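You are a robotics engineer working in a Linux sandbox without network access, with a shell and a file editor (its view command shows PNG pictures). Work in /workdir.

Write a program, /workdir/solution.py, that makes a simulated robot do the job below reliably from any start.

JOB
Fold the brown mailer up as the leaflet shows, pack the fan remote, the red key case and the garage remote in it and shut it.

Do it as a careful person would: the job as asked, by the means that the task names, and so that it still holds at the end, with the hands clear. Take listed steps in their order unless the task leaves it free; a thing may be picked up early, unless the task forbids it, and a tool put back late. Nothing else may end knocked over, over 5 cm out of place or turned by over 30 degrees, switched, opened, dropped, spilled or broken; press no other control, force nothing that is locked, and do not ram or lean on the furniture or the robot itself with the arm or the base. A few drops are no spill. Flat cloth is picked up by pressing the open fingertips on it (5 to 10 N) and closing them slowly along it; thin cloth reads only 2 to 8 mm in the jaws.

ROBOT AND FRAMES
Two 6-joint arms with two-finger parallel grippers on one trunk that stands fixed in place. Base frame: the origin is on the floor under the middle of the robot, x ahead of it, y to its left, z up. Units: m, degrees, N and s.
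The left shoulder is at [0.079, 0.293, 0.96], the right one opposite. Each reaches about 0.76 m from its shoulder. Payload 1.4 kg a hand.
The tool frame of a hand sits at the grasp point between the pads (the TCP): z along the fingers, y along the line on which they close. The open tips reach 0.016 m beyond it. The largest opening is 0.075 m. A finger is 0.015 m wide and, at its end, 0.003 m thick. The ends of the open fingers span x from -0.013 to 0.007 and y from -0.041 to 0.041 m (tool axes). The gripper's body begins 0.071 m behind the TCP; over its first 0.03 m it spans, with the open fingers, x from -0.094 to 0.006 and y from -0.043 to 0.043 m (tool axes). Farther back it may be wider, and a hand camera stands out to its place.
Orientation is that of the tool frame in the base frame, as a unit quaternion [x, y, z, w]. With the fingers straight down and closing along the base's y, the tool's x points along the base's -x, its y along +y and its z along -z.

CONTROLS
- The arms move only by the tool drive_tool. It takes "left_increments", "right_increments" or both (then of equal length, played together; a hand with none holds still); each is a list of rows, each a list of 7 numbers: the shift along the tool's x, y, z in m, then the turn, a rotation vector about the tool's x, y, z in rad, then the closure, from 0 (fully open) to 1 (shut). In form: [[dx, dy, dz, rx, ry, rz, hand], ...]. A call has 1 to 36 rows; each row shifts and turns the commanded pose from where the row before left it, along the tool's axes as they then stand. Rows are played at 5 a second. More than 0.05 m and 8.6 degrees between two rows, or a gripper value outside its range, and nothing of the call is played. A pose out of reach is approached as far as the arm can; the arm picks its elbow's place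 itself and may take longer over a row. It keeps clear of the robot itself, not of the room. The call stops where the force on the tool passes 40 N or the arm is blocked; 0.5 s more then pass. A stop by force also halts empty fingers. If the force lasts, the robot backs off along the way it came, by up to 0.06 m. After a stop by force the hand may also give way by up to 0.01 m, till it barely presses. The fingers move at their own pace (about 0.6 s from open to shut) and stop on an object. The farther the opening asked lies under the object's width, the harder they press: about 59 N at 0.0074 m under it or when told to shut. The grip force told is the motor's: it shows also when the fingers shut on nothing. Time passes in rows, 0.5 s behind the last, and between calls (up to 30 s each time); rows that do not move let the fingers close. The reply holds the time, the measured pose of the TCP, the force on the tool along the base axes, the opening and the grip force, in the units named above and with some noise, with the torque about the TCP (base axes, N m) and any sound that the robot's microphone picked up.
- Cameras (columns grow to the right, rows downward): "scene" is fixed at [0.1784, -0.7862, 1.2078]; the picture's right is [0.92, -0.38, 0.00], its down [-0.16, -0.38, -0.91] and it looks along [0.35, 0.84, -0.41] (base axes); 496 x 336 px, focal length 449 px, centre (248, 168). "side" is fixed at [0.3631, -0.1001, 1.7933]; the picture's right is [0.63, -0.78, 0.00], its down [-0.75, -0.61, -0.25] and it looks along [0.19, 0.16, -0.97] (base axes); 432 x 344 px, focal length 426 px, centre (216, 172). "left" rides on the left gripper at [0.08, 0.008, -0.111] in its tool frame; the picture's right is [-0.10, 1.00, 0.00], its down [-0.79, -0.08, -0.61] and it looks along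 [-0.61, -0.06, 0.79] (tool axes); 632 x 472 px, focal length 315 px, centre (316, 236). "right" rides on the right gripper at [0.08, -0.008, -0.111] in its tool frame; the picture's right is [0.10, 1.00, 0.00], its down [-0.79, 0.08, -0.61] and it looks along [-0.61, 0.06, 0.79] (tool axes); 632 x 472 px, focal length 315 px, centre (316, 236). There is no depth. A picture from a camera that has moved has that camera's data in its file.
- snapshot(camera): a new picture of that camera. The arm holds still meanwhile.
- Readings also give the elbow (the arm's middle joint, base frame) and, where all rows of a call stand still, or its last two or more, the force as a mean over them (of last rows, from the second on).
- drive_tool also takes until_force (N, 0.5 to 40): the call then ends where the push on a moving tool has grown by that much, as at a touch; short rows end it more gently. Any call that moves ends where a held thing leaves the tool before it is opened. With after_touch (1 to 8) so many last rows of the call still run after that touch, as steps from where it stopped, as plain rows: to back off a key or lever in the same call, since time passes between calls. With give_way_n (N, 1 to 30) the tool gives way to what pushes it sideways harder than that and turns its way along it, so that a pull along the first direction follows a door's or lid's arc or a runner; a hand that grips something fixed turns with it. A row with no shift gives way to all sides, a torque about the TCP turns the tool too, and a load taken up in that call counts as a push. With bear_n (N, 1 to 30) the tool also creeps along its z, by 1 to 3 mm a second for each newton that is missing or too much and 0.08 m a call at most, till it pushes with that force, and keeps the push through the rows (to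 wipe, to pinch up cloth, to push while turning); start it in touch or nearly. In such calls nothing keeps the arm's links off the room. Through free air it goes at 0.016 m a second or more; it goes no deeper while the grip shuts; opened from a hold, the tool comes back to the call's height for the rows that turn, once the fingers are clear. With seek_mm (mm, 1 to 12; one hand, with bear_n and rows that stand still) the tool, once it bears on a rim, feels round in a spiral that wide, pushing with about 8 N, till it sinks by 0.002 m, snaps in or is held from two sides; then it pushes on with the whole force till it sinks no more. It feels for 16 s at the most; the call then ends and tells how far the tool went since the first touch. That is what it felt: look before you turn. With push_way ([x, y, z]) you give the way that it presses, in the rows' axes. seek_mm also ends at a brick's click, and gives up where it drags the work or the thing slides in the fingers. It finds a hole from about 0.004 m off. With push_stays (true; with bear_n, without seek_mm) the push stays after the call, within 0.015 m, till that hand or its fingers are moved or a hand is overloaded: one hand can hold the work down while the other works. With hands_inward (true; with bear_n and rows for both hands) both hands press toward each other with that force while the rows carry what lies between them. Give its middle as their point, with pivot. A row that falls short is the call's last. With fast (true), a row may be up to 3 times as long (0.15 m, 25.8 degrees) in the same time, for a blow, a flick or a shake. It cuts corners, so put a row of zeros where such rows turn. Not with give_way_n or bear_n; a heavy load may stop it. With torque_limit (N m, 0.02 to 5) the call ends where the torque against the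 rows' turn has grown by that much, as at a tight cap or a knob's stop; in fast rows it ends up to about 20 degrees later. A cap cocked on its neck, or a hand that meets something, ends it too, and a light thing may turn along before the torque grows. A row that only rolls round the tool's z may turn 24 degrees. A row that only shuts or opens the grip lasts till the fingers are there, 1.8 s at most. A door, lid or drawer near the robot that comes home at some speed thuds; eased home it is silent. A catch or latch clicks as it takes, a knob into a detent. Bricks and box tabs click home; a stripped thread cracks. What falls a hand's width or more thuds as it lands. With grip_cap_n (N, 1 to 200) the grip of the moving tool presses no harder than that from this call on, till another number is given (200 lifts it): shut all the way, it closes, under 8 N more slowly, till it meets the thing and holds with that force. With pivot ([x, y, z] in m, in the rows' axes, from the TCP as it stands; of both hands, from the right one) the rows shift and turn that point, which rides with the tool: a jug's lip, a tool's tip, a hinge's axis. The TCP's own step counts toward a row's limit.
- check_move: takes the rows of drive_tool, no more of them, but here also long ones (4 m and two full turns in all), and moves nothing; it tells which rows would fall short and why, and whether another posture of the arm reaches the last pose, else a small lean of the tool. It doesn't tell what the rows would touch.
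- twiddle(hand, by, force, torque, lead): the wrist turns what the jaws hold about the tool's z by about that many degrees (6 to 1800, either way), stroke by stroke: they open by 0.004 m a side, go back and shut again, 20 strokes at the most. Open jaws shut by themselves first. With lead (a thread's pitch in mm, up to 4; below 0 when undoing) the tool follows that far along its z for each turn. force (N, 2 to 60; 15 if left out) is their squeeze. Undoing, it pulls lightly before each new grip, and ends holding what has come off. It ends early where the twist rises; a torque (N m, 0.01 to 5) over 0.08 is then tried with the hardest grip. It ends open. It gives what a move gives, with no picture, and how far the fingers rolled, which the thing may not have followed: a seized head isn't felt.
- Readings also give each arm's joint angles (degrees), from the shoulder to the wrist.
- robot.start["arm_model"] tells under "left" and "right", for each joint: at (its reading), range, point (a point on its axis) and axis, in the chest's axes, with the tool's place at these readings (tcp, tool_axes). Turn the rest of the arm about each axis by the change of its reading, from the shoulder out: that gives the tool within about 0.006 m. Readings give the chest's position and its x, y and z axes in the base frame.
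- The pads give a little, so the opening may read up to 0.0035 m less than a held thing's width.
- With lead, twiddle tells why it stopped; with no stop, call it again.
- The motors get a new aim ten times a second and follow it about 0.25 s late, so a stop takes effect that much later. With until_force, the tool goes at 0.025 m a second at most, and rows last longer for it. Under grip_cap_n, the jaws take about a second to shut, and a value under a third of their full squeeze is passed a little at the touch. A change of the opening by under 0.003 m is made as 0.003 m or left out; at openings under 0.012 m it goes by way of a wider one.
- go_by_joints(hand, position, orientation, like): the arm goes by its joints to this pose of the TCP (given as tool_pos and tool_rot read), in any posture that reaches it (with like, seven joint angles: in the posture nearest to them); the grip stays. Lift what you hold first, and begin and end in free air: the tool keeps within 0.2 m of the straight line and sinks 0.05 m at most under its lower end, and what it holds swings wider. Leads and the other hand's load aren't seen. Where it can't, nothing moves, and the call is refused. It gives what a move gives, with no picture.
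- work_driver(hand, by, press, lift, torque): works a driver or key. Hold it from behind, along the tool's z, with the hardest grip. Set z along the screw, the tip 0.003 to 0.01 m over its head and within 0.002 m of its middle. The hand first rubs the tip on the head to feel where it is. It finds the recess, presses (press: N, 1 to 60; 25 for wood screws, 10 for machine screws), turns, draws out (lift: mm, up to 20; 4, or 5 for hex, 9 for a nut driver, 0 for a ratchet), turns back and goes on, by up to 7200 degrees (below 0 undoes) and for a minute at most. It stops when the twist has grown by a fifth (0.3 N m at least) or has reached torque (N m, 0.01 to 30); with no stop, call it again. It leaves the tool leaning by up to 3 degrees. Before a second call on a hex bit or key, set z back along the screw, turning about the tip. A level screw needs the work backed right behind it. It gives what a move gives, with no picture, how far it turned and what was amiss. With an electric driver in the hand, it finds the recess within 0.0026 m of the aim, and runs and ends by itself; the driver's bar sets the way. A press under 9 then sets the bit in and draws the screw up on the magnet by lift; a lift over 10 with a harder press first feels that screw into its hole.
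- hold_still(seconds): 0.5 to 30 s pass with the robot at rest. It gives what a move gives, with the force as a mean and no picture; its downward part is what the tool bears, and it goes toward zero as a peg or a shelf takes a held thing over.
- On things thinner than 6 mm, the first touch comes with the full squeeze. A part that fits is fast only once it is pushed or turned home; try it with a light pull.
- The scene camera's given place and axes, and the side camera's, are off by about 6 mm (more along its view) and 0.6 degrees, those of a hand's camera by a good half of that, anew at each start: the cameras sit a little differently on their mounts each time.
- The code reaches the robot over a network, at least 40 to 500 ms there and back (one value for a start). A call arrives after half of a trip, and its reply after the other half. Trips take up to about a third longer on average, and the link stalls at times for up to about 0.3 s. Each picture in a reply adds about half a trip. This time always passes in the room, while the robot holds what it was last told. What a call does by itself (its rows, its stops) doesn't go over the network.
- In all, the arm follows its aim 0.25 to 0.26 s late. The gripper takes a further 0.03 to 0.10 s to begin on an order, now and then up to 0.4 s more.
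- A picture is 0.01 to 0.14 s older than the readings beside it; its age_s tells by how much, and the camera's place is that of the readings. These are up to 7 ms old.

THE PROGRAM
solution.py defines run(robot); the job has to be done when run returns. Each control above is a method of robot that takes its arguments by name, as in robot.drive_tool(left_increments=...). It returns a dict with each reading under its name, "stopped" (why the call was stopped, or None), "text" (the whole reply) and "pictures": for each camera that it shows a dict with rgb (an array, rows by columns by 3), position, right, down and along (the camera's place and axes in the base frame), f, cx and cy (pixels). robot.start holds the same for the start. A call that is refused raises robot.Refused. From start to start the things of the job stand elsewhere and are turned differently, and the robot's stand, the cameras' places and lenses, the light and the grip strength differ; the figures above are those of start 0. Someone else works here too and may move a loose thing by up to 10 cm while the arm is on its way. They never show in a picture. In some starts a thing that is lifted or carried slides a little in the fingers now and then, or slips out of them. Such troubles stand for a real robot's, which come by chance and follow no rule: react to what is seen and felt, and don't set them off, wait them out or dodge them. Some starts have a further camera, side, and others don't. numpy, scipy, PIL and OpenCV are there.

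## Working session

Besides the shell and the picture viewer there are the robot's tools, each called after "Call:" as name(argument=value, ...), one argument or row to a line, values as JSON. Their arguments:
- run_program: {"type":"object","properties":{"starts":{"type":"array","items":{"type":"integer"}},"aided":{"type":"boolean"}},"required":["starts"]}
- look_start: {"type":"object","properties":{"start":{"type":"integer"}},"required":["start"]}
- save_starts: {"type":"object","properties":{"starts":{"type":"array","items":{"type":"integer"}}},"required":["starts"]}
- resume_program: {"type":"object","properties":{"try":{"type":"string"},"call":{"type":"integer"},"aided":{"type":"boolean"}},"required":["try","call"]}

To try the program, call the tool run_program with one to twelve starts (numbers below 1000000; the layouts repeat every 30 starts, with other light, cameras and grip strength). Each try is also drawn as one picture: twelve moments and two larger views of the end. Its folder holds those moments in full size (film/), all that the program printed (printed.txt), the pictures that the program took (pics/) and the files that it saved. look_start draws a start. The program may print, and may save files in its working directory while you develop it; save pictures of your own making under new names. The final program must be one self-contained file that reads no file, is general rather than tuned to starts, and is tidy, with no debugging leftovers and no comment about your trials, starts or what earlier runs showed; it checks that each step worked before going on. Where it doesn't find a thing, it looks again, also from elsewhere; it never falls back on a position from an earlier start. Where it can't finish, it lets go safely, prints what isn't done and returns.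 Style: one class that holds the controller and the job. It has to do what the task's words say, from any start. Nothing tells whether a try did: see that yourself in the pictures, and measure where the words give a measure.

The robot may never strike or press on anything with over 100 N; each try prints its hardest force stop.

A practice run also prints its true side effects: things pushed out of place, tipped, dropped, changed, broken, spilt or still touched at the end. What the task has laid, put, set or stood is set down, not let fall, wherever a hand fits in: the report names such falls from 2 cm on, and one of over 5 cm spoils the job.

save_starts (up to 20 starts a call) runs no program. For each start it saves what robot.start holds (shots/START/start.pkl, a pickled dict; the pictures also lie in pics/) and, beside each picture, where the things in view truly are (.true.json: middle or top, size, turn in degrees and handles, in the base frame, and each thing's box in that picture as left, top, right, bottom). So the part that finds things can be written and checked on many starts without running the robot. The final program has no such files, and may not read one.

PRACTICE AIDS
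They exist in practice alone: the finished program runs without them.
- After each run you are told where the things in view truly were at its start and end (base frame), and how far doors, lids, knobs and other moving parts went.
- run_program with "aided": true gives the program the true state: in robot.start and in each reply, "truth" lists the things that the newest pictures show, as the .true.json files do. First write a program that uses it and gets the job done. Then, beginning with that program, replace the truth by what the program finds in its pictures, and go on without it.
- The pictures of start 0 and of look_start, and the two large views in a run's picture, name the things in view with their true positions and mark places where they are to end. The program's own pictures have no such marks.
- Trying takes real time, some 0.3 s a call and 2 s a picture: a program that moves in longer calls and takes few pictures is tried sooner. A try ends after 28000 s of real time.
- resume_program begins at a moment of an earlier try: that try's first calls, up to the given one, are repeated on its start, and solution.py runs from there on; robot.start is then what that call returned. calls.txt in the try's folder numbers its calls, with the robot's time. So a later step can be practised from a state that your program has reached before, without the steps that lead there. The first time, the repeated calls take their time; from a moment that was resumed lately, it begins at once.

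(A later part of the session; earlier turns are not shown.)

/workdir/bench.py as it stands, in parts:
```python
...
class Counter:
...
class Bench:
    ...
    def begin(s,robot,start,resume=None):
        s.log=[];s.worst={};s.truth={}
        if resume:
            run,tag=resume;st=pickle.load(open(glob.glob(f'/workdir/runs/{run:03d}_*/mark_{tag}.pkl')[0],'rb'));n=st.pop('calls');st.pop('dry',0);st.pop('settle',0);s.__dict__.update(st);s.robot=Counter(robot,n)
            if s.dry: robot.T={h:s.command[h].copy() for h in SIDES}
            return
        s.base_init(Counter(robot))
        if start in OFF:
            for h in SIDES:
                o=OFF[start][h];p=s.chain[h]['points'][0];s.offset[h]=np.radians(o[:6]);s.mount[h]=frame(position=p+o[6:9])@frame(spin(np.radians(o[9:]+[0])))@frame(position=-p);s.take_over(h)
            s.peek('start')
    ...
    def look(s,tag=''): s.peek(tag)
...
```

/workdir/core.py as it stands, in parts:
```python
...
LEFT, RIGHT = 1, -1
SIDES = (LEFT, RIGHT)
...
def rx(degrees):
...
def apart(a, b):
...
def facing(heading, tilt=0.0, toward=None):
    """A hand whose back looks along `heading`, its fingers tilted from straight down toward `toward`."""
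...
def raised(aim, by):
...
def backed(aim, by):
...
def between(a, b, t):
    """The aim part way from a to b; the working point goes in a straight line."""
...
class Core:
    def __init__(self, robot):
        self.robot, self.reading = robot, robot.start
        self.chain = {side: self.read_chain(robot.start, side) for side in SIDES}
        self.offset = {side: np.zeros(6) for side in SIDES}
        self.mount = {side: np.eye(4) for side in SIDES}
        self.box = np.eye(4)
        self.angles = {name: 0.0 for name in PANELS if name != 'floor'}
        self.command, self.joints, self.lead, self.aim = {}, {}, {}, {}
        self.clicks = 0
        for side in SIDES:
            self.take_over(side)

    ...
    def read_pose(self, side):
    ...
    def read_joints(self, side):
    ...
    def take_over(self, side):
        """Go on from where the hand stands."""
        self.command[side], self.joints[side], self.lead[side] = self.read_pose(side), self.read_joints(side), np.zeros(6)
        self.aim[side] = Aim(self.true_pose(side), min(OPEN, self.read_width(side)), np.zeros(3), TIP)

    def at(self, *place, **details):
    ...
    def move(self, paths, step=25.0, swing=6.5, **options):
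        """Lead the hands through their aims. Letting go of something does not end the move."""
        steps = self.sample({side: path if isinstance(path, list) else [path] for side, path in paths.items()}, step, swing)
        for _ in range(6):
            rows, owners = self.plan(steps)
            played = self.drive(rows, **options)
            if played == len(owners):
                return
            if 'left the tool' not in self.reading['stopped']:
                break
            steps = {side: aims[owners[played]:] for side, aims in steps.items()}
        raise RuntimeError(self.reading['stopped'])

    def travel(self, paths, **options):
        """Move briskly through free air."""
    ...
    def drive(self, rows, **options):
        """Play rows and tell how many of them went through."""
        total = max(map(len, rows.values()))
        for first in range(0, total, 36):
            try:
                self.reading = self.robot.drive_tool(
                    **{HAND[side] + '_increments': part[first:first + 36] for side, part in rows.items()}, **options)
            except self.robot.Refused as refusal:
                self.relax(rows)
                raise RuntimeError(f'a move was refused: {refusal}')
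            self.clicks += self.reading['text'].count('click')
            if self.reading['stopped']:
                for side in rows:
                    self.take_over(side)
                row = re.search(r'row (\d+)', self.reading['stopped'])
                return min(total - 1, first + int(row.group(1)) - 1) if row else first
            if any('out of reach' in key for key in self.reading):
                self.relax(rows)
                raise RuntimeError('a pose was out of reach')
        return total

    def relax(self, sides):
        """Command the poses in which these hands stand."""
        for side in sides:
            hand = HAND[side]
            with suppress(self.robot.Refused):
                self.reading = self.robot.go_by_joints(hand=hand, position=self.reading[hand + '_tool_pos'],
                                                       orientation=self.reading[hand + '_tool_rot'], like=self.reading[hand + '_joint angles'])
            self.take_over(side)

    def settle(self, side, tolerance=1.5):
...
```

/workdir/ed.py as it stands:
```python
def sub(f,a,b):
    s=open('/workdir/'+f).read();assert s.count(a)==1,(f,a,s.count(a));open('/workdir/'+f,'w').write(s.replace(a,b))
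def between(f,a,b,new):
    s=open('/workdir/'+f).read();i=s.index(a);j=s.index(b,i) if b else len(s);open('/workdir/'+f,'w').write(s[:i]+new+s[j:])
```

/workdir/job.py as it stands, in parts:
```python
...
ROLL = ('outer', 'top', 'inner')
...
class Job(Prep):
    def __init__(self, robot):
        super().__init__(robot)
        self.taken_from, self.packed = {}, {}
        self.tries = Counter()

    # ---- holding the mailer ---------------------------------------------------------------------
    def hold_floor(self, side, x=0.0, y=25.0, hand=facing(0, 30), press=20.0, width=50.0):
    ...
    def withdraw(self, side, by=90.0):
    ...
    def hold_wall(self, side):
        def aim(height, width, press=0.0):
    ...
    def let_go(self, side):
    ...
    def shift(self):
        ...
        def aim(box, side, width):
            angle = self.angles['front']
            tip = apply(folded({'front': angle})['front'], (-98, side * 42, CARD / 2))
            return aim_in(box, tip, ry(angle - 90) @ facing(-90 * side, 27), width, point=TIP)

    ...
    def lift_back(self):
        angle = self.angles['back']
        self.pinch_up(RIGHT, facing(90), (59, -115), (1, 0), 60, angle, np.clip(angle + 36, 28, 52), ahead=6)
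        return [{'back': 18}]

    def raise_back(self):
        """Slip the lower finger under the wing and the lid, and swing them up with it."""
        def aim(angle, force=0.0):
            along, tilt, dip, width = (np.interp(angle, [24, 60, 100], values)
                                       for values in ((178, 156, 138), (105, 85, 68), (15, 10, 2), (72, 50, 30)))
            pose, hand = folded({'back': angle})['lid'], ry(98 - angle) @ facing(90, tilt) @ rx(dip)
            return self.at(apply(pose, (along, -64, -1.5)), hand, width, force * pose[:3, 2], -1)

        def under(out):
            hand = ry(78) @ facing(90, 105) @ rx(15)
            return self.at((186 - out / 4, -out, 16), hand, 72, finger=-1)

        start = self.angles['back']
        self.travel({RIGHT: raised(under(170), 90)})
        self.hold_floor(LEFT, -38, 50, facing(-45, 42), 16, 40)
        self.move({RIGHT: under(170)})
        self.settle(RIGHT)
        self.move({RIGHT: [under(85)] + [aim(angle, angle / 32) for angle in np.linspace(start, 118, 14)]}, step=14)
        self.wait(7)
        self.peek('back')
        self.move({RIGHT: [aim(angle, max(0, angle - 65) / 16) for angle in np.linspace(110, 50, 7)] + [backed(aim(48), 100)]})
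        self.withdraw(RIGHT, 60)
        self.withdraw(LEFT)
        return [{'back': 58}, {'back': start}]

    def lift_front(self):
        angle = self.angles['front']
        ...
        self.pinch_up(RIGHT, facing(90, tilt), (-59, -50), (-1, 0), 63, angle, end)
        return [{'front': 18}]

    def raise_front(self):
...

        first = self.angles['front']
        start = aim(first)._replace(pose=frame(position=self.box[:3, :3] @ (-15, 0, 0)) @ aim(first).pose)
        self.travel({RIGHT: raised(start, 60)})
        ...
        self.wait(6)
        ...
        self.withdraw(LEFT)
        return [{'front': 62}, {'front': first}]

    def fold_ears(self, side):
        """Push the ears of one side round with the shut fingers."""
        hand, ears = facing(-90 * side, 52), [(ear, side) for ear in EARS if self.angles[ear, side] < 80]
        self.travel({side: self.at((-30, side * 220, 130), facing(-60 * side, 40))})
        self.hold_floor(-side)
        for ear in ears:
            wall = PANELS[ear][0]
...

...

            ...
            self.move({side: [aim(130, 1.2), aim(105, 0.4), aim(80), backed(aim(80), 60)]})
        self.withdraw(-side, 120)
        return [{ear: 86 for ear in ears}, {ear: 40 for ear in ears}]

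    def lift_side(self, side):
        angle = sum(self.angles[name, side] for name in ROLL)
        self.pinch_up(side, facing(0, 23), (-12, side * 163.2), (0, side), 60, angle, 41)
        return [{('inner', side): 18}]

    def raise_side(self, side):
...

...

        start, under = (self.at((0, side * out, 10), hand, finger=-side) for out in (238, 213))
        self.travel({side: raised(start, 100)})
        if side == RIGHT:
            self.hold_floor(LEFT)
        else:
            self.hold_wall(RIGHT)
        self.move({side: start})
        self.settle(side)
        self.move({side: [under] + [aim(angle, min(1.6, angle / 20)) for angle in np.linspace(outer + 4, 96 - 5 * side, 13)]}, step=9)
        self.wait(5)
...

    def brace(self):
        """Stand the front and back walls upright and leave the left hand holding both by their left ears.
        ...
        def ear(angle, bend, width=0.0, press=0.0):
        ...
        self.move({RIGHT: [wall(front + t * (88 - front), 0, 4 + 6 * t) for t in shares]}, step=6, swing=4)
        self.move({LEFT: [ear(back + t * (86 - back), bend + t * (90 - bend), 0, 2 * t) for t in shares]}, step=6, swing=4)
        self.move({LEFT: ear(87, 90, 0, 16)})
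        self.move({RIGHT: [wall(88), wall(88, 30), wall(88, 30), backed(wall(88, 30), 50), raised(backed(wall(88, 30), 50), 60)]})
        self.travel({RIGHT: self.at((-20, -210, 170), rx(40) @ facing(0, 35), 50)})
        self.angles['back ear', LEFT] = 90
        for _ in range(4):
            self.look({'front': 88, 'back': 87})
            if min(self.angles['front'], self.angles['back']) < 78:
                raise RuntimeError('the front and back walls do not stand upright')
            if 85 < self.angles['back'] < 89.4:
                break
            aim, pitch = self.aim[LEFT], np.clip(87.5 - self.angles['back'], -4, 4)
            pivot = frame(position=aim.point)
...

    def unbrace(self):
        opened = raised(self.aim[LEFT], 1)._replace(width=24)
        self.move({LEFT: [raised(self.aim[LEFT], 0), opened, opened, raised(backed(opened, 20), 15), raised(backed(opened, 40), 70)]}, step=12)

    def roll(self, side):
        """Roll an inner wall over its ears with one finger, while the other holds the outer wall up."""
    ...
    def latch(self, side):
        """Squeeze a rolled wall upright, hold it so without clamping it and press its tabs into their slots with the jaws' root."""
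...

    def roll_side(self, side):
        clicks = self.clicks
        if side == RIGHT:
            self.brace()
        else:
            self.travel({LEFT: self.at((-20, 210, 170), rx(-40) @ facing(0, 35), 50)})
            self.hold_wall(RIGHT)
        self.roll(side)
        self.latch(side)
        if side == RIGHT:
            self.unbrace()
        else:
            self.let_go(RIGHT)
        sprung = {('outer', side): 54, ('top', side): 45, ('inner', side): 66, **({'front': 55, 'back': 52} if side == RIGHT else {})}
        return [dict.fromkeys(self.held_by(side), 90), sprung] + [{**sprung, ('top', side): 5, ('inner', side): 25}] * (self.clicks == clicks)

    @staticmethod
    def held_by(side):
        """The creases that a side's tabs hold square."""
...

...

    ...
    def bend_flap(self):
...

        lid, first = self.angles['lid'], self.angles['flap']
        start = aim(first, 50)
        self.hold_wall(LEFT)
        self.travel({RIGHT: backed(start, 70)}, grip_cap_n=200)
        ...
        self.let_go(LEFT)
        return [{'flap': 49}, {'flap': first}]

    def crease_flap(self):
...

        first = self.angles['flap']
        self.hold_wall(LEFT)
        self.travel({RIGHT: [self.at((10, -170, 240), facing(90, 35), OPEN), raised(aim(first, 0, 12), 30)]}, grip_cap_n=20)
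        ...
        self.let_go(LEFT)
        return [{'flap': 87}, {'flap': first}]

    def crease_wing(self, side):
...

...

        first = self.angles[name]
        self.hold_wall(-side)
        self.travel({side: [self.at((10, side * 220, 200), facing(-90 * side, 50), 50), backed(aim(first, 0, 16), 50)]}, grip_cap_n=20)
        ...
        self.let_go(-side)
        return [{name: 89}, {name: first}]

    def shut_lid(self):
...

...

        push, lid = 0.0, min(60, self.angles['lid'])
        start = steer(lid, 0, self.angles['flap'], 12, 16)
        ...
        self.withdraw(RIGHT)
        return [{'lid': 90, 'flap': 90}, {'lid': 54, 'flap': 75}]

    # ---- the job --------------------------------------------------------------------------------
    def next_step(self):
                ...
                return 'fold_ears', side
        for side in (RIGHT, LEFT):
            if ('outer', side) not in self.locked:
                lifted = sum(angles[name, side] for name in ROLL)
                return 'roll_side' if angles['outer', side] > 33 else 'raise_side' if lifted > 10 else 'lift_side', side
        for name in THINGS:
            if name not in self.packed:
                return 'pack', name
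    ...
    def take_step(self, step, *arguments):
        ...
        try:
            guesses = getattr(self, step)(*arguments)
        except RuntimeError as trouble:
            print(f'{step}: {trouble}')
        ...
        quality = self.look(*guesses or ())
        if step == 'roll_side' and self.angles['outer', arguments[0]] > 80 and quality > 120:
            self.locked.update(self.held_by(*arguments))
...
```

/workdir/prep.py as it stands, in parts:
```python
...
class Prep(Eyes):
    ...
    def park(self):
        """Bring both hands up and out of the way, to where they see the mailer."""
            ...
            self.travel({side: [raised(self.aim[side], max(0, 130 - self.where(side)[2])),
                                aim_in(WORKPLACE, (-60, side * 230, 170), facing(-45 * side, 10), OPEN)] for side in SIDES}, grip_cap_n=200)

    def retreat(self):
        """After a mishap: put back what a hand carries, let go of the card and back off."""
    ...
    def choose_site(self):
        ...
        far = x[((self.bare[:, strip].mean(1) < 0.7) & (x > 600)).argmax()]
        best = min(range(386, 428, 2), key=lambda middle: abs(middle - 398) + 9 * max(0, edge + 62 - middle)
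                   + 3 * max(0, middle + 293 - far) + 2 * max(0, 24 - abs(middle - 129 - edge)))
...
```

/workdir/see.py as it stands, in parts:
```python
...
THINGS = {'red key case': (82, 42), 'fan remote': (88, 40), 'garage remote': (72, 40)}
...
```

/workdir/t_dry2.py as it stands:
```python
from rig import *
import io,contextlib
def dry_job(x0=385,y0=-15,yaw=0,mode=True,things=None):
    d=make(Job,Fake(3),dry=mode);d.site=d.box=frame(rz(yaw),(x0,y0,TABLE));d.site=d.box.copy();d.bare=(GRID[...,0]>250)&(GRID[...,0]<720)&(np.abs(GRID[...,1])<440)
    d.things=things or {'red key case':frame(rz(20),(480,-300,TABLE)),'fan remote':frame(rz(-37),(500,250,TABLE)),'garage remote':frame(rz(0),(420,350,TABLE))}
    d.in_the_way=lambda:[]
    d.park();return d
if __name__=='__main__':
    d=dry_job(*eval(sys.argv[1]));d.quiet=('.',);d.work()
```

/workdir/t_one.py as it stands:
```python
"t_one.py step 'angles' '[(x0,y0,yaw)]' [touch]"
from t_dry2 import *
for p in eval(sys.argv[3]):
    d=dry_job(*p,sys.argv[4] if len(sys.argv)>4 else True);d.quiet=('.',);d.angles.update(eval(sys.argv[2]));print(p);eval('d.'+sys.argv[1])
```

```bash
cd /workdir
cat > /tmp/e.py <<'EOF'
import sys,re; sys.path.insert(0,'/workdir')
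from ed import *
sub('core.py',"""        self.command, self.joints, self.lead, self.aim = {}, {}, {}, {}
""","""        self.command = {side: self.read_pose(side) for side in SIDES}
        self.joints, self.lead, self.aim = {}, {}, {}
""")
sub('core.py',"self.command[side], self.joints[side], self.lead[side] = self.read_pose(side), self.read_joints(side), np.zeros(6)","self.joints[side], self.lead[side] = self.read_joints(side), np.zeros(6)")
sub('core.py',"""            steps = {side: aims[owners[played]:] for side, aims in steps.items()}
""","""            steps = {side: steps.get(side, [self.aim[side]] * (owners[-1] + 1))[owners[played]:] for side in SIDES}
""")
sub('core.py','''        """Play rows and tell how many of them went through."""''','''        """Play rows and tell how many of them went through. A stop leaves both hands commanded to where they are."""''')
sub('core.py',"""            if self.reading['stopped']:
                for side in rows:
                    self.take_over(side)
""","""            if self.reading['stopped']:
                self.command = {side: self.read_pose(side) for side in SIDES}
                for side in rows:
                    self.take_over(side)
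""")
sub('core.py',"""like=self.reading[hand + '_joint angles'])
            self.take_over(side)""","""like=self.reading[hand + '_joint angles'])
            self.command[side] = self.read_pose(side)
            self.take_over(side)""")
sub('prep.py',"""OPEN)] for side in SIDES}, grip_cap_n=200)
""","""OPEN)] for side in SIDES}, grip_cap_n=200)
        self.relax([side for side in SIDES if apart(self.command[side], self.read_pose(side))[0] > 18])
""")
sub('prep.py',"abs(middle - 398)","abs(middle - 406)")
between('job.py',"""        self.angles['back ear', LEFT] = 90
""","    def unbrace","""        self.angles['back ear', LEFT] = 90
        self.look({'front': 88, 'back': 87}, {'front': 60, 'back': 87})
        self.back_angle = np.clip(self.back_angle + 0.7 * (86.5 - self.angles['back']), 80, 94)
        if self.angles['front'] < 75 or not 77 < self.angles['back'] < 91.5:
            self.unbrace()
            raise RuntimeError('the front and back walls do not stand upright')

""")
sub('job.py',"ear(back + t * (86 - back), bend","ear(back + t * (self.back_angle - 1 - back), bend")
sub('job.py',"ear(87, 90, 0, 16)","ear(self.back_angle, 90, 0, 16)")
sub('job.py',"        self.tries = Counter()\n","        self.tries, self.outcomes = Counter(), []\n        self.back_angle = 87.0\n")
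sub('job.py',"[raised(self.aim[LEFT], 0), opened, opened, raised(backed(opened, 20), 15), raised(backed(opened, 40), 70)]","[raised(self.aim[LEFT], 0)] + [opened] * 4 + [raised(backed(opened, 20), 15), raised(backed(opened, 40), 70)]")
sub('job.py',"""        if side == RIGHT:
            self.hold_floor(LEFT)
        else:
            self.hold_wall(RIGHT)
        self.move({side: start})""","""        self.hold_floor(-side)
        self.move({side: start})""")
sub('job.py',"""        if side == RIGHT:
            self.withdraw(LEFT, 120)
        else:
            self.let_go(RIGHT)
        return [{('outer', side): 54, ('inner', side): inner + 3}, {('outer', side): 5, ('inner', side): inner + 15}]
""","""        self.withdraw(-side, 120)
""")
sub('job.py',"""        start, under = (self.at((0, side * out, 10)""","""        self.outcomes = [{('outer', side): 54, ('inner', side): inner + 3}]
        start, under = (self.at((0, side * out, 10)""")
sub('job.py',"96 - 5 * side, 13","101, 13")
sub('job.py',"""        angle = self.angles['back']
""","""        angle, self.outcomes = self.angles['back'], [{'back': 18}]
""");sub('job.py',"        return [{'back': 18}]\n","")
sub('job.py',"        start = self.angles['back']\n","        start, self.outcomes = self.angles['back'], [{'back': 58}]\n");sub('job.py',"        return [{'back': 58}, {'back': start}]\n","")
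sub('job.py',"""        angle = self.angles['front']
        tilt, end""","""        angle, self.outcomes = self.angles['front'], [{'front': 18}]
        tilt, end""");sub('job.py',"        return [{'front': 18}]\n","")
sub('job.py',"        first = self.angles['front']\n","        first, self.outcomes = self.angles['front'], [{'front': 62}]\n");sub('job.py',"        return [{'front': 62}, {'front': first}]\n","")
sub('job.py',"        return [{ear: 86 for ear in ears}, {ear: 40 for ear in ears}]\n","")
sub('job.py',"if self.angles[ear, side] < 80]\n","if self.angles[ear, side] < 80]\n        self.outcomes = [dict.fromkeys(ears, 86), dict.fromkeys(ears, 40)]\n")
sub('job.py',"        return [{('inner', side): 18}]\n","")
sub('job.py',"        angle = sum(self.angles[name, side] for name in ROLL)\n","        angle, self.outcomes = sum(self.angles[name, side] for name in ROLL), [{('inner', side): 18}]\n")
between('job.py',"    def roll_side","    @staticmethod\n    def held_by","""    def roll_side(self, side):
        self.outcomes = [dict.fromkeys(self.held_by(side), 90), {('outer', side): 54, ('top', side): 40, ('inner', side): 72}]
        if side == RIGHT:
            self.brace()
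        else:
            self.travel({LEFT: self.at((-20, 210, 170), rx(-40) @ facing(0, 35), 50)})
            self.hold_wall(RIGHT)
        self.roll(side)
        self.latch(side)
        if side == RIGHT:
            self.unbrace()
        else:
            self.let_go(RIGHT)

""")
sub('job.py',"        return [{'flap': 49}, {'flap': first}]\n","");sub('job.py',"        start = aim(first, 50)\n","        start, self.outcomes = aim(first, 50), [{'flap': 49}]\n")
sub('job.py',"        return [{'flap': 87}, {'flap': first}]\n","");sub('job.py',"        first = self.angles['flap']\n","        first, self.outcomes = self.angles['flap'], [{'flap': 87}]\n")
sub('job.py',"        return [{name: 89}, {name: first}]\n","");sub('job.py',"        first = self.angles[name]\n","        first, self.outcomes = self.angles[name], [{name: 89}]\n")
sub('job.py',"        return [{'lid': 90, 'flap': 90}, {'lid': 54, 'flap': 75}]\n","");sub('job.py',"        push, lid = 0.0, min(60","        self.outcomes = [{'lid': 89, 'flap': 90}, {'lid': 54, 'flap': 75}]\n        push, lid = 0.0, min(60")
between('job.py',"""        for side in (RIGHT, LEFT):
            if ('outer', side) not in self.locked:""","        for name in THINGS:\n            if name not in self.packed:","""        lying = [side for side in (RIGHT, LEFT) if angles['outer', side] < 33]
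        for side in lying:
            if sum(angles[name, side] for name in ROLL) < 10:
                return 'lift_side', side
        if lying:
            return 'raise_side', lying[0]
        for side in (RIGHT, LEFT):
            if ('outer', side) not in self.locked:
                return 'roll_side', side
""")
between('job.py',"""        try:
            guesses = getattr""","        if step == 'roll_side' and","""        before, self.outcomes = dict(self.angles), []
        try:
            getattr(self, step)(*arguments)
        except RuntimeError as trouble:
            print(f'{step}: {trouble}')
            self.retreat()
        self.park()
        self.angles = before
        quality = self.look(*self.outcomes, {name: before[name] for outcome in self.outcomes for name in outcome})
""")
EOF
python /tmp/e.py && python t_one.py "roll_side(-1)" "{'front':60,'back':60,**{(e,s):85 for e in EARS for s in SIDES},**{('outer',s):54 for s in SIDES},**{('inner',s):22 for s in SIDES}}" "[(395,-15,0)]" touch | cut -c1-260 | head -12; python t_one.py "raise_side(1)" "{'front':60,'back':60,**{(e,s):85 for e in EARS for s in SIDES},('outer',-1):54,**{('inner',s):20 for s in SIDES}}" "[(395,-15,0)]" touch | cut -c1-260; grep -n "def hand_points" -A14 bench.py
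```

```text
(395, -15, 0)
  WARN 4 touch l LBE -2 fing-1; touch r FW -1 fing-1
  WARN 5 touch l LBE -2 fing-1; touch r FW -1 fing-1
  WARN 6 touch l LBE -2 fing-1
  WARN 7 touch l LBE 0 fing+1
  WARN 8 touch l LBE 0 fing+1; touch r FW -0 fing+1
  WARN 9 touch l LBE 0 fing+1
  WARN 10 touch l LBE -1 fing-1
  WARN 11 touch l LBE -1 fing-1; touch r RI -1 fing-1; touch r RT 2 fing-1
  WARN 12 touch l LBE -1 fing-1; touch r RO -1 fing-1; touch r RT -1 fing-1; touch r RI -1 fing-1; touch r RBE -1 fing-1; touch r RFE 3 fing-1
  WARN 13 touch l LBE -1 fing-1; touch r RFE 2 fing-1; touch r RBE -0 fing-1; touch r RO 3 fing-1
  WARN 14 touch l LBE -1 fing-1; touch r RFE 1 fing-1; touch r RBE -1 fing-1
(395, -15, 0)
  WARN 7 touch l LI -1 fing-1
20:def hand_points(side,width):
21-    P=[];N=[]
22-    for f in(-1,1):
23-        for t in np.linspace(0.15,1,10):
24-            for u in np.linspace(0,1,5):
25-                for v in(0,1): P.append([4-u*(12+67*t),f*(width/2+v*(3+23*t)),16-76*t]);N.append(f'fing{f:+d}')
26-    for x in np.linspace(-94,6,8):
27-        for y in np.linspace(-43,43,7):
28-            for z in(-71,-100): P.append([x,y,z]);N.append('plate')
29-    for z in np.linspace(-100,-200,6):
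30-        for a in np.arange(0,6.28,0.7): P.append([-44+29*np.cos(a),29*np.sin(a),z]);N.append('motor')
31-    for x in np.linspace(6,80,8): P.append([x,8*side,-115]);N.append('boom')
32-    for d in np.r_[np.eye(3),-np.eye(3)]: P.append(np.array([88,8*side,-114])+12*d);N.append('cam')
33-    return np.array(P),N
34-def panel_gap(P,angles):
```

```bash
cd /workdir && python t_dry2.py "(400,-15,0)" 2>&1 | grep -v -E "hover|held|inbox" | cut -c1-60 | tr '\n' ';'
```

```text
== 01 lift_back call 1 t 0.0 real 0;== 02 raise_back call 12 t 0.0 real 0;== 03 lift_front call 23 t 0.0 real 1;  WARN 34 UNREACH -9 ('right', array([ 37.,  45.,  65.,  88.;== 04 raise_front call 34 t 0.0 real 1;== 05 fold_ears 1 call 45 t 0.0 real 1;== 06 fold_ears -1 call 59 t 0.0 real 1;== 07 lift_side -1 call 73 t 0.0 real 2;== 08 lift_side 1 call 84 t 0.0 real 2;== 09 raise_side -1 call 95 t 0.0 real 2;== 10 raise_side 1 call 105 t 0.0 real 2;== 11 roll_side -1 call 115 t 0.0 real 3;== 12 roll_side 1 call 154 t 0.0 real 4;== 13 pack red key case call 190 t 0.0 real 4;== 14 pack fan remote call 204 t 0.0 real 5;== 15 pack garage remote call 218 t 0.0 real 5;== 16 bend_flap call 232 t 0.0 real 5;== 17 crease_flap call 244 t 0.0 real 6;== 18 crease_wing -1 call 256 t 0.0 real 6;== 19 crease_wing 1 call 267 t 0.0 real 6;== 20 shut_lid call 278 t 0.0 real 6;
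```

Call:
run_program(
  starts=[3,9,12,15,22],
  aided=true,
)

```text
start 3: the program ran to its end; ended at 988 s after 554 calls; force stops 0; side effects: none; picture: runs/094_start3/film.png
truly, at the start (base frame, m): brown mailer middle [0.422, -0.046, 0.741], turned -88.0 degrees; fan remote middle [0.529, 0.18, 0.748], turned -78.0 degrees; brown mailer inside top [0.426, -0.046, 0.743], turned -88.0 degrees; red key case middle [0.342, -0.4, 0.748], turned 69.0 degrees; garage remote middle [0.316, 0.246, 0.748], turned 164.0 degrees; brown mailer right front ear middle [0.337, -0.165, 0.741], turned to -0.0 degrees (shut 90.0, open 0.0); brown mailer front wall middle [0.332, -0.049, 0.741], turned to 0.0 degrees (shut 90.0, open 0.0); brown mailer left front ear middle [0.328, 0.067, 0.741], turned to -0.0 degrees (shut 90.0, open 0.0); brown mailer right outer wall middle [0.427, -0.171, 0.741], turned to -0.0 degrees (shut 90.0, open 0.0); brown mailer right wall top middle [0.428, -0.206, 0.741], turned to 0.0 degrees (shut 90.0, open 0.0); brown mailer left wall top middle [0.416, 0.114, 0.741], turned to 0.0 degrees (shut 90.0, open 0.0); brown mailer left outer wall middle [0.417, 0.079, 0.741], turned to -0.0 degrees (shut 90.0, open 0.0); brown mailer left inner wall middle [0.415, 0.148, 0.741], turned to 0.0 degrees (shut 90.0, open 0.0); brown mailer right inner wall middle [0.429, -0.24, 0.741], turned to 0.0 degrees (shut 90.0, open 0.0); brown mailer right back ear middle [0.515, -0.159, 0.741], turned to 0.0 degrees (shut 90.0, open 0.0); brown mailer back wall middle [0.513, -0.042, 0.741], turned to -0.0 degrees (shut 90.0, open 0.0)
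truly, at the end (base frame, m): brown mailer middle [0.37, 0.006, 0.741], turned -107.0 degrees; fan remote middle [0.473, 0.292, 0.748], turned -121.0 degrees; brown mailer inside top [0.374, 0.004, 0.743], turned -107.0 degrees; red key case middle [0.342, -0.4, 0.748], turned 69.0 degrees; garage remote middle [0.525, 0.216, 0.748], turned -72.0 degrees; brown mailer left inner wall middle [0.415, 0.157, 0.817], turned to 21.3 degrees (shut 90.0, open 0.0); brown mailer right wall top middle [0.33, -0.129, 0.788], turned to 39.2 degrees (shut 90.0, open 0.0); brown mailer right inner wall middle [0.338, -0.102, 0.804], turned to 72.5 degrees (shut 90.0, open 0.0); brown mailer right lid wing middle [0.456, -0.13, 0.845], turned to -1.4 degrees (shut 90.0, open 0.0); brown mailer left wall top middle [0.411, 0.142, 0.786], turned to 1.2 degrees (shut 90.0, open 0.0); brown mailer left front ear middle [0.347, 0.11, 0.781], turned to 82.5 degrees (shut 90.0, open 0.0); brown mailer right outer wall middle [0.337, -0.106, 0.763], turned to 42.6 degrees (shut 90.0, open 0.0); brown mailer right back ear middle [0.393, -0.1, 0.781], turned to 79.9 degrees (shut 90.0, open 0.0); brown mailer left outer wall middle [0.403, 0.118, 0.763], turned to 42.2 degrees (shut 90.0, open 0.0); brown mailer right front ear middle [0.294, -0.067, 0.781], turned to 88.4 degrees (shut 90.0, open 0.0); brown mailer left back ear middle [0.446, 0.08, 0.781], turned to 82.4 degrees (shut 90.0, open 0.0)
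truly, parts that move: brown mailer right front ear turns from 90 (shut) to 0 (open) degrees: -0 at the start, -0 to 151.3 on the way, 88.4 at the end; brown mailer front wall turns from 90 (shut) to 0 (open) degrees: 0 at the start, 0 to 103.9 on the way, 59.5 at the end; brown mailer left front ear turns from 90 (shut) to 0 (open) degrees: -0 at the start, -0 to 140.9 on the way, 82.5 at the end; brown mailer right outer wall turns from 90 (shut) to 0 (open) degrees: -0 at the start, -2.1 to 95.6 on the way, 42.6 at the end; brown mailer right wall top turns from 90 (shut) to 0 (open) degrees: 0 at the start, -1.9 to 69.9 on the way, 39.2 at the end; brown mailer left wall top turns from 90 (shut) to 0 (open) degrees: 0 at the start, -4.5 to 7.7 on the way, 1.2 at the end; brown mailer left outer wall turns from 90 (shut) to 0 (open) degrees: -0 at the start, -0.2 to 95 on the way, 42.2 at the end; brown mailer left inner wall turns from 90 (shut) to 0 (open) degrees: 0 at the start, 0 to 42.3 on the way, 21.3 at the end
until drag:2 lift_back:2 lift_front:2 roll_side-1:4 | last [('shift',)]

start 9: the program ran to its end; ended at 1258 s after 874 calls; force stops 0; side effects: none; picture: runs/094_start9/film.png
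truly, at the start (base frame, m): brown mailer middle [0.421, 0.134, 0.741], turned -90.0 degrees; fan remote middle [0.643, 0.306, 0.748], turned -150.0 degrees; brown mailer inside top [0.425, 0.134, 0.743], turned -90.0 degrees; red key case middle [0.524, -0.229, 0.748], turned 35.0 degrees; garage remote middle [0.362, 0.422, 0.748], turned 65.0 degrees; brown mailer left front ear middle [0.332, 0.251, 0.741], turned to -0.0 degrees (shut 90.0, open 0.0); brown mailer right front ear middle [0.332, 0.018, 0.741], turned to -0.0 degrees (shut 90.0, open 0.0); brown mailer left wall top middle [0.422, 0.294, 0.741], turned to 0.0 degrees (shut 90.0, open 0.0); brown mailer left inner wall middle [0.422, 0.328, 0.741], turned to 0.0 degrees (shut 90.0, open 0.0); brown mailer left outer wall middle [0.422, 0.259, 0.741], turned to -0.0 degrees (shut 90.0, open 0.0); brown mailer right wall top middle [0.421, -0.026, 0.741], turned to 0.0 degrees (shut 90.0, open 0.0); brown mailer right inner wall middle [0.421, -0.06, 0.741], turned to 0.0 degrees (shut 90.0, open 0.0); brown mailer right outer wall middle [0.421, 0.009, 0.741], turned to -0.0 degrees (shut 90.0, open 0.0); brown mailer front wall middle [0.331, 0.135, 0.741], turned to 0.0 degrees (shut 90.0, open 0.0); brown mailer left back ear middle [0.511, 0.25, 0.741], turned to 0.0 degrees (shut 90.0, open 0.0); brown mailer right back ear middle [0.51, 0.018, 0.741], turned to 0.0 degrees (shut 90.0, open 0.0)
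truly, at the end (base frame, m): brown mailer right wall top middle [0.437, -0.096, 0.805], turned to 76.7 degrees (shut 90.0, open 0.0); brown mailer left wall top middle [0.428, 0.084, 0.805], turned to 78.3 degrees (shut 90.0, open 0.0); brown mailer right outer wall middle [0.437, -0.099, 0.773], turned to 89.7 degrees (shut 90.0, open 0.0); brown mailer right inner wall middle [0.437, -0.092, 0.775], turned to 102.5 degrees (shut 90.0, open 0.0); brown mailer right lid wing middle [0.437, -0.088, 0.779], turned to 89.1 degrees (shut 90.0, open 0.0); brown mailer left outer wall middle [0.428, 0.087, 0.773], turned to 89.7 degrees (shut 90.0, open 0.0); brown mailer left inner wall middle [0.429, 0.08, 0.775], turned to 101.0 degrees (shut 90.0, open 0.0); brown mailer front wall middle [0.373, -0.009, 0.773], turned to 89.2 degrees (shut 90.0, open 0.0); brown mailer lid middle [0.433, -0.006, 0.802], turned to 91.1 degrees (shut 90.0, open 0.0); brown mailer back wall middle [0.491, -0.003, 0.773], turned to 91.2 degrees (shut 90.0, open 0.0); pod dome middle [0.51, -0.43, 0.756], turned -90.0 degrees; pod dome middle [0.582, -0.43, 0.756], turned -90.0 degrees; herb garden deck middle [0.4, -0.545, 0.755], turned -90.0 degrees
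truly, parts that move: brown mailer left front ear turns from 90 (shut) to 0 (open) degrees: -0 at the start, -0 to 140.9 on the way, 89.5 at the end; brown mailer right front ear turns from 90 (shut) to 0 (open) degrees: -0 at the start, -0 to 144.7 on the way, 89.5 at the end; brown mailer left wall top turns from 90 (shut) to 0 (open) degrees: 0 at the start, -5.4 to 85.8 on the way, 78.3 at the end; brown mailer left inner wall turns from 90 (shut) to 0 (open) degrees: 0 at the start, 0 to 135.6 on the way, 101 at the end; brown mailer left outer wall turns from 90 (shut) to 0 (open) degrees: -0 at the start, -0.3 to 94.2 on the way, 89.7 at the end; brown mailer right wall top turns from 90 (shut) to 0 (open) degrees: 0 at the start, -3.9 to 81.5 on the way, 76.7 at the end; brown mailer right inner wall turns from 90 (shut) to 0 (open) degrees: 0 at the start, 0 to 133.6 on the way, 102.5 at the end; brown mailer right outer wall turns from 90 (shut) to 0 (open) degrees: -0 at the start, -0.1 to 97.6 on the way, 89.7 at the end
ok put_asidered:2 drag:2 lift_back:4 lift_front:3 lift_side1:2 crease_flap:2 crease_wing1:2 | last [('shut_lid',)]

start 12: the program ran to its end; ended at 1088 s after 593 calls; force stops 0; side effects: none; picture: runs/094_start12/film.png
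truly, at the start (base frame, m): brown mailer middle [0.441, -0.063, 0.741], turned -179.0 degrees; fan remote middle [0.345, 0.188, 0.748], turned 146.0 degrees; brown mailer inside top [0.441, -0.067, 0.743], turned -179.0 degrees; red key case middle [0.285, -0.38, 0.748], turned -51.0 degrees; garage remote middle [0.392, 0.319, 0.748], turned -47.0 degrees; brown mailer right back ear middle [0.327, -0.155, 0.741], turned to 0.0 degrees (shut 90.0, open 0.0); brown mailer right wall top middle [0.281, -0.067, 0.741], turned to 0.0 degrees (shut 90.0, open 0.0); brown mailer right outer wall middle [0.316, -0.066, 0.741], turned to -0.0 degrees (shut 90.0, open 0.0); brown mailer right inner wall middle [0.247, -0.067, 0.741], turned to 0.0 degrees (shut 90.0, open 0.0); brown mailer right lid wing middle [0.34, -0.245, 0.741], turned to 0.0 degrees (shut 90.0, open 0.0); brown mailer right front ear middle [0.323, 0.024, 0.741], turned to -0.0 degrees (shut 90.0, open 0.0); brown mailer back wall middle [0.443, -0.153, 0.741], turned to -0.0 degrees (shut 90.0, open 0.0); brown mailer lid middle [0.446, -0.242, 0.741], turned to -0.0 degrees (shut 90.0, open 0.0); brown mailer front wall middle [0.439, 0.027, 0.741], turned to 0.0 degrees (shut 90.0, open 0.0); brown mailer tuck flap middle [0.448, -0.327, 0.741], turned to -0.0 degrees (shut 90.0, open 0.0); brown mailer left back ear middle [0.56, -0.149, 0.741], turned to 0.0 degrees (shut 90.0, open 0.0)
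truly, at the end (base frame, m): brown mailer middle [0.405, -0.028, 0.741], turned -88.0 degrees; fan remote middle [0.488, 0.276, 0.748], turned 58.0 degrees; brown mailer inside top [0.409, -0.028, 0.743], turned -88.0 degrees; red key case middle [0.285, -0.38, 0.748], turned -51.0 degrees; garage remote middle [0.392, 0.319, 0.748], turned -47.0 degrees; brown mailer right front ear middle [0.35, -0.119, 0.781], turned to 91.7 degrees (shut 90.0, open 0.0); brown mailer right inner wall middle [0.412, -0.22, 0.752], turned to 19.9 degrees (shut 90.0, open 0.0); brown mailer right wall top middle [0.411, -0.188, 0.742], turned to 0.5 degrees (shut 90.0, open 0.0); brown mailer left inner wall middle [0.397, 0.166, 0.742], turned to 0.1 degrees (shut 90.0, open 0.0); brown mailer right outer wall middle [0.409, -0.153, 0.742], turned to 0.0 degrees (shut 90.0, open 0.0); brown mailer left wall top middle [0.398, 0.132, 0.742], turned to -0.1 degrees (shut 90.0, open 0.0); brown mailer left front ear middle [0.343, 0.06, 0.781], turned to 88.1 degrees (shut 90.0, open 0.0); brown mailer right back ear middle [0.466, -0.115, 0.782], turned to 91.1 degrees (shut 90.0, open 0.0); brown mailer left outer wall middle [0.4, 0.097, 0.742], turned to 0.0 degrees (shut 90.0, open 0.0); brown mailer front wall middle [0.326, -0.031, 0.766], turned to 50.8 degrees (shut 90.0, open 0.0); brown mailer left back ear middle [0.459, 0.066, 0.781], turned to 85.6 degrees (shut 90.0, open 0.0)
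truly, parts that move: brown mailer right back ear turns from 90 (shut) to 0 (open) degrees: 0 at the start, 0 to 155.6 on the way, 91.1 at the end; brown mailer right wall top turns from 90 (shut) to 0 (open) degrees: 0 at the start, -0.3 to 1.7 on the way, 0.5 at the end; brown mailer right outer wall turns from 90 (shut) to 0 (open) degrees: -0 at the start, -2.8 to 0.6 on the way, 0 at the end; brown mailer right inner wall turns from 90 (shut) to 0 (open) degrees: 0 at the start, -0.3 to 42.1 on the way, 19.9 at the end; brown mailer right lid wing turns from 90 (shut) to 0 (open) degrees: 0 at the start, -1 to 1.5 on the way, 1.3 at the end; brown mailer right front ear turns from 90 (shut) to 0 (open) degrees: -0 at the start, -0 to 156.8 on the way, 91.7 at the end; brown mailer back wall turns from 90 (shut) to 0 (open) degrees: -0 at the start, -0.4 to 114.4 on the way, 49.8 at the end; brown mailer lid turns from 90 (shut) to 0 (open) degrees: -0 at the start, -5.2 to 0.3 on the way, -0.9 at the end
until drag:4 lift_back:5 lift_front:2 shift:3 lift_side1:7 | last [('lift_side', 1)]

start 15: the program ran to its end; ended at 1474 s after 852 calls; force stops 0; side effects: none; picture: runs/094_start15/film.png
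truly, at the start (base frame, m): brown mailer middle [0.423, -0.064, 0.741], turned -56.0 degrees; fan remote middle [0.561, 0.229, 0.748], turned -71.0 degrees; brown mailer inside top [0.426, -0.062, 0.743], turned -56.0 degrees; red key case middle [0.42, -0.401, 0.748], turned 1.0 degrees; garage remote middle [0.377, 0.295, 0.748], turned -164.0 degrees; brown mailer right front ear middle [0.414, -0.21, 0.741], turned to -0.0 degrees (shut 90.0, open 0.0); brown mailer front wall middle [0.348, -0.114, 0.741], turned to 0.0 degrees (shut 90.0, open 0.0); brown mailer left inner wall middle [0.315, 0.097, 0.741], turned to 0.0 degrees (shut 90.0, open 0.0); brown mailer left wall top middle [0.334, 0.069, 0.741], turned to 0.0 degrees (shut 90.0, open 0.0); brown mailer left outer wall middle [0.353, 0.04, 0.741], turned to -0.0 degrees (shut 90.0, open 0.0); brown mailer right outer wall middle [0.493, -0.168, 0.741], turned to -0.0 degrees (shut 90.0, open 0.0); brown mailer left back ear middle [0.432, 0.082, 0.741], turned to 0.0 degrees (shut 90.0, open 0.0); brown mailer right wall top middle [0.513, -0.197, 0.741], turned to 0.0 degrees (shut 90.0, open 0.0); brown mailer left front ear middle [0.284, -0.017, 0.741], turned to -0.0 degrees (shut 90.0, open 0.0); brown mailer right inner wall middle [0.532, -0.225, 0.741], turned to 0.0 degrees (shut 90.0, open 0.0); brown mailer left lid wing middle [0.514, 0.124, 0.741], turned to 0.0 degrees (shut 90.0, open 0.0)
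truly, at the end (base frame, m): brown mailer right wall top middle [0.376, -0.095, 0.805], turned to 77.8 degrees (shut 90.0, open 0.0); brown mailer left wall top middle [0.38, 0.085, 0.805], turned to 84.1 degrees (shut 90.0, open 0.0); brown mailer right outer wall middle [0.376, -0.098, 0.773], turned to 89.7 degrees (shut 90.0, open 0.0); brown mailer right lid wing middle [0.376, -0.087, 0.779], turned to 89.1 degrees (shut 90.0, open 0.0); brown mailer left outer wall middle [0.38, 0.089, 0.773], turned to 89.6 degrees (shut 90.0, open 0.0); brown mailer left lid wing middle [0.38, 0.077, 0.779], turned to 89.1 degrees (shut 90.0, open 0.0); brown mailer left inner wall middle [0.38, 0.082, 0.774], turned to 95.2 degrees (shut 90.0, open 0.0); brown mailer lid middle [0.378, -0.005, 0.803], turned to 90.8 degrees (shut 90.0, open 0.0); brown mailer tuck flap middle [0.322, -0.004, 0.773], turned to 91.1 degrees (shut 90.0, open 0.0); brown mailer front wall middle [0.318, -0.004, 0.773], turned to 89.2 degrees (shut 90.0, open 0.0); brown mailer back wall middle [0.436, -0.006, 0.773], turned to 91.2 degrees (shut 90.0, open 0.0); pod dome middle [0.46, -0.53, 0.756], turned -90.0 degrees; pod dome middle [0.532, -0.53, 0.756], turned -90.0 degrees; pod dome middle [0.46, -0.602, 0.756], turned -90.0 degrees
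truly, parts that move: brown mailer right front ear turns from 90 (shut) to 0 (open) degrees: -0 at the start, -0 to 152.2 on the way, 89.5 at the end; brown mailer front wall turns from 90 (shut) to 0 (open) degrees: 0 at the start, 0 to 104.7 on the way, 89.2 at the end; brown mailer left inner wall turns from 90 (shut) to 0 (open) degrees: 0 at the start, 0 to 109 on the way, 95.2 at the end; brown mailer left wall top turns from 90 (shut) to 0 (open) degrees: 0 at the start, -4.1 to 95.1 on the way, 84.1 at the end; brown mailer left outer wall turns from 90 (shut) to 0 (open) degrees: -0 at the start, -0.1 to 94.1 on the way, 89.6 at the end; brown mailer right outer wall turns from 90 (shut) to 0 (open) degrees: -0 at the start, -0.2 to 97.2 on the way, 89.7 at the end; brown mailer left back ear turns from 90 (shut) to 0 (open) degrees: 0 at the start, 0 to 145.4 on the way, 89.5 at the end; brown mailer right wall top turns from 90 (shut) to 0 (open) degrees: 0 at the start, -3.2 to 84.9 on the way, 77.8 at the end
ok drag:3 lift_back:3 lift_front:3 crease_flap:2 crease_wing-1:2 crease_wing1:2 | last [('shut_lid',)]

start 22: the program ran to its end; ended at 819 s after 577 calls; force stops 0; side effects: none; picture: runs/094_start22/film.png
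truly, at the start (base frame, m): brown mailer middle [0.387, -0.089, 0.741], turned -38.0 degrees; fan remote middle [0.509, 0.263, 0.748], turned -73.0 degrees; brown mailer inside top [0.389, -0.085, 0.743], turned -38.0 degrees; red key case middle [0.531, -0.324, 0.748], turned -44.0 degrees; garage remote middle [0.368, 0.348, 0.748], turned 141.0 degrees; brown mailer front wall middle [0.331, -0.16, 0.741], turned to 0.0 degrees (shut 90.0, open 0.0); brown mailer left front ear middle [0.24, -0.087, 0.741], turned to -0.0 degrees (shut 90.0, open 0.0); brown mailer left lid wing middle [0.415, 0.118, 0.741], turned to 0.0 degrees (shut 90.0, open 0.0); brown mailer left outer wall middle [0.288, -0.012, 0.741], turned to -0.0 degrees (shut 90.0, open 0.0); brown mailer right front ear middle [0.424, -0.23, 0.741], turned to -0.0 degrees (shut 90.0, open 0.0); brown mailer left wall top middle [0.261, 0.01, 0.741], turned to -0.0 degrees (shut 90.0, open 0.0); brown mailer left back ear middle [0.35, 0.053, 0.741], turned to 0.0 degrees (shut 90.0, open 0.0); brown mailer back wall middle [0.443, -0.017, 0.741], turned to -0.0 degrees (shut 90.0, open 0.0); brown mailer right outer wall middle [0.485, -0.166, 0.741], turned to -0.0 degrees (shut 90.0, open 0.0); brown mailer left inner wall middle [0.234, 0.031, 0.741], turned to -0.0 degrees (shut 90.0, open 0.0); brown mailer tuck flap middle [0.55, 0.12, 0.741], turned to -0.0 degrees (shut 90.0, open 0.0)
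truly, at the end (base frame, m): brown mailer middle [0.415, -0.018, 0.741], turned -83.0 degrees; fan remote middle [0.405, 0.034, 0.751], turned -83.0 degrees; brown mailer inside top [0.419, -0.017, 0.743], turned -83.0 degrees; red key case middle [0.409, -0.071, 0.751], turned -82.0 degrees; garage remote middle [0.368, 0.348, 0.748], turned 141.0 degrees; brown mailer left lid wing middle [0.463, 0.094, 0.863], turned to -0.0 degrees (shut 90.0, open 0.0); brown mailer right wall top middle [0.426, -0.107, 0.805], turned to 84.2 degrees (shut 90.0, open 0.0); brown mailer right lid wing middle [0.487, -0.115, 0.863], turned to 1.3 degrees (shut 90.0, open 0.0); brown mailer left wall top middle [0.404, 0.072, 0.805], turned to 86.9 degrees (shut 90.0, open 0.0); brown mailer right outer wall middle [0.426, -0.111, 0.773], turned to 89.6 degrees (shut 90.0, open 0.0); brown mailer right inner wall middle [0.425, -0.104, 0.774], turned to 95.1 degrees (shut 90.0, open 0.0); brown mailer left outer wall middle [0.404, 0.075, 0.773], turned to 89.6 degrees (shut 90.0, open 0.0); brown mailer left inner wall middle [0.405, 0.068, 0.774], turned to 92.4 degrees (shut 90.0, open 0.0); brown mailer right back ear middle [0.458, -0.103, 0.772], turned to 89.5 degrees (shut 90.0, open 0.0); brown mailer front wall middle [0.356, -0.025, 0.773], turned to 89.3 degrees (shut 90.0, open 0.0); brown mailer tuck flap middle [0.477, -0.01, 0.947], turned to -0.5 degrees (shut 90.0, open 0.0)
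truly, parts that move: brown mailer front wall turns from 90 (shut) to 0 (open) degrees: 0 at the start, 0 to 103.3 on the way, 89.3 at the end; brown mailer left front ear turns from 90 (shut) to 0 (open) degrees: -0 at the start, -0 to 144.4 on the way, 89.5 at the end; brown mailer left lid wing turns from 90 (shut) to 0 (open) degrees: 0 at the start, 0 to 0 on the way, -0 at the end; brown mailer left outer wall turns from 90 (shut) to 0 (open) degrees: -0 at the start, -0.1 to 94.5 on the way, 89.6 at the end; brown mailer right front ear turns from 90 (shut) to 0 (open) degrees: -0 at the start, -0 to 145.1 on the way, 89.5 at the end; brown mailer left wall top turns from 90 (shut) to 0 (open) degrees: -0 at the start, -0.8 to 97.1 on the way, 86.9 at the end; brown mailer left back ear turns from 90 (shut) to 0 (open) degrees: 0 at the start, 0 to 140.9 on the way, 89.5 at the end; brown mailer back wall turns from 90 (shut) to 0 (open) degrees: -0 at the start, -0 to 111.6 on the way, 89.3 at the end
until drag:3 lift_back:3 lift_front:2 packfan:4 | last [('pack', 'fan remote')]
```

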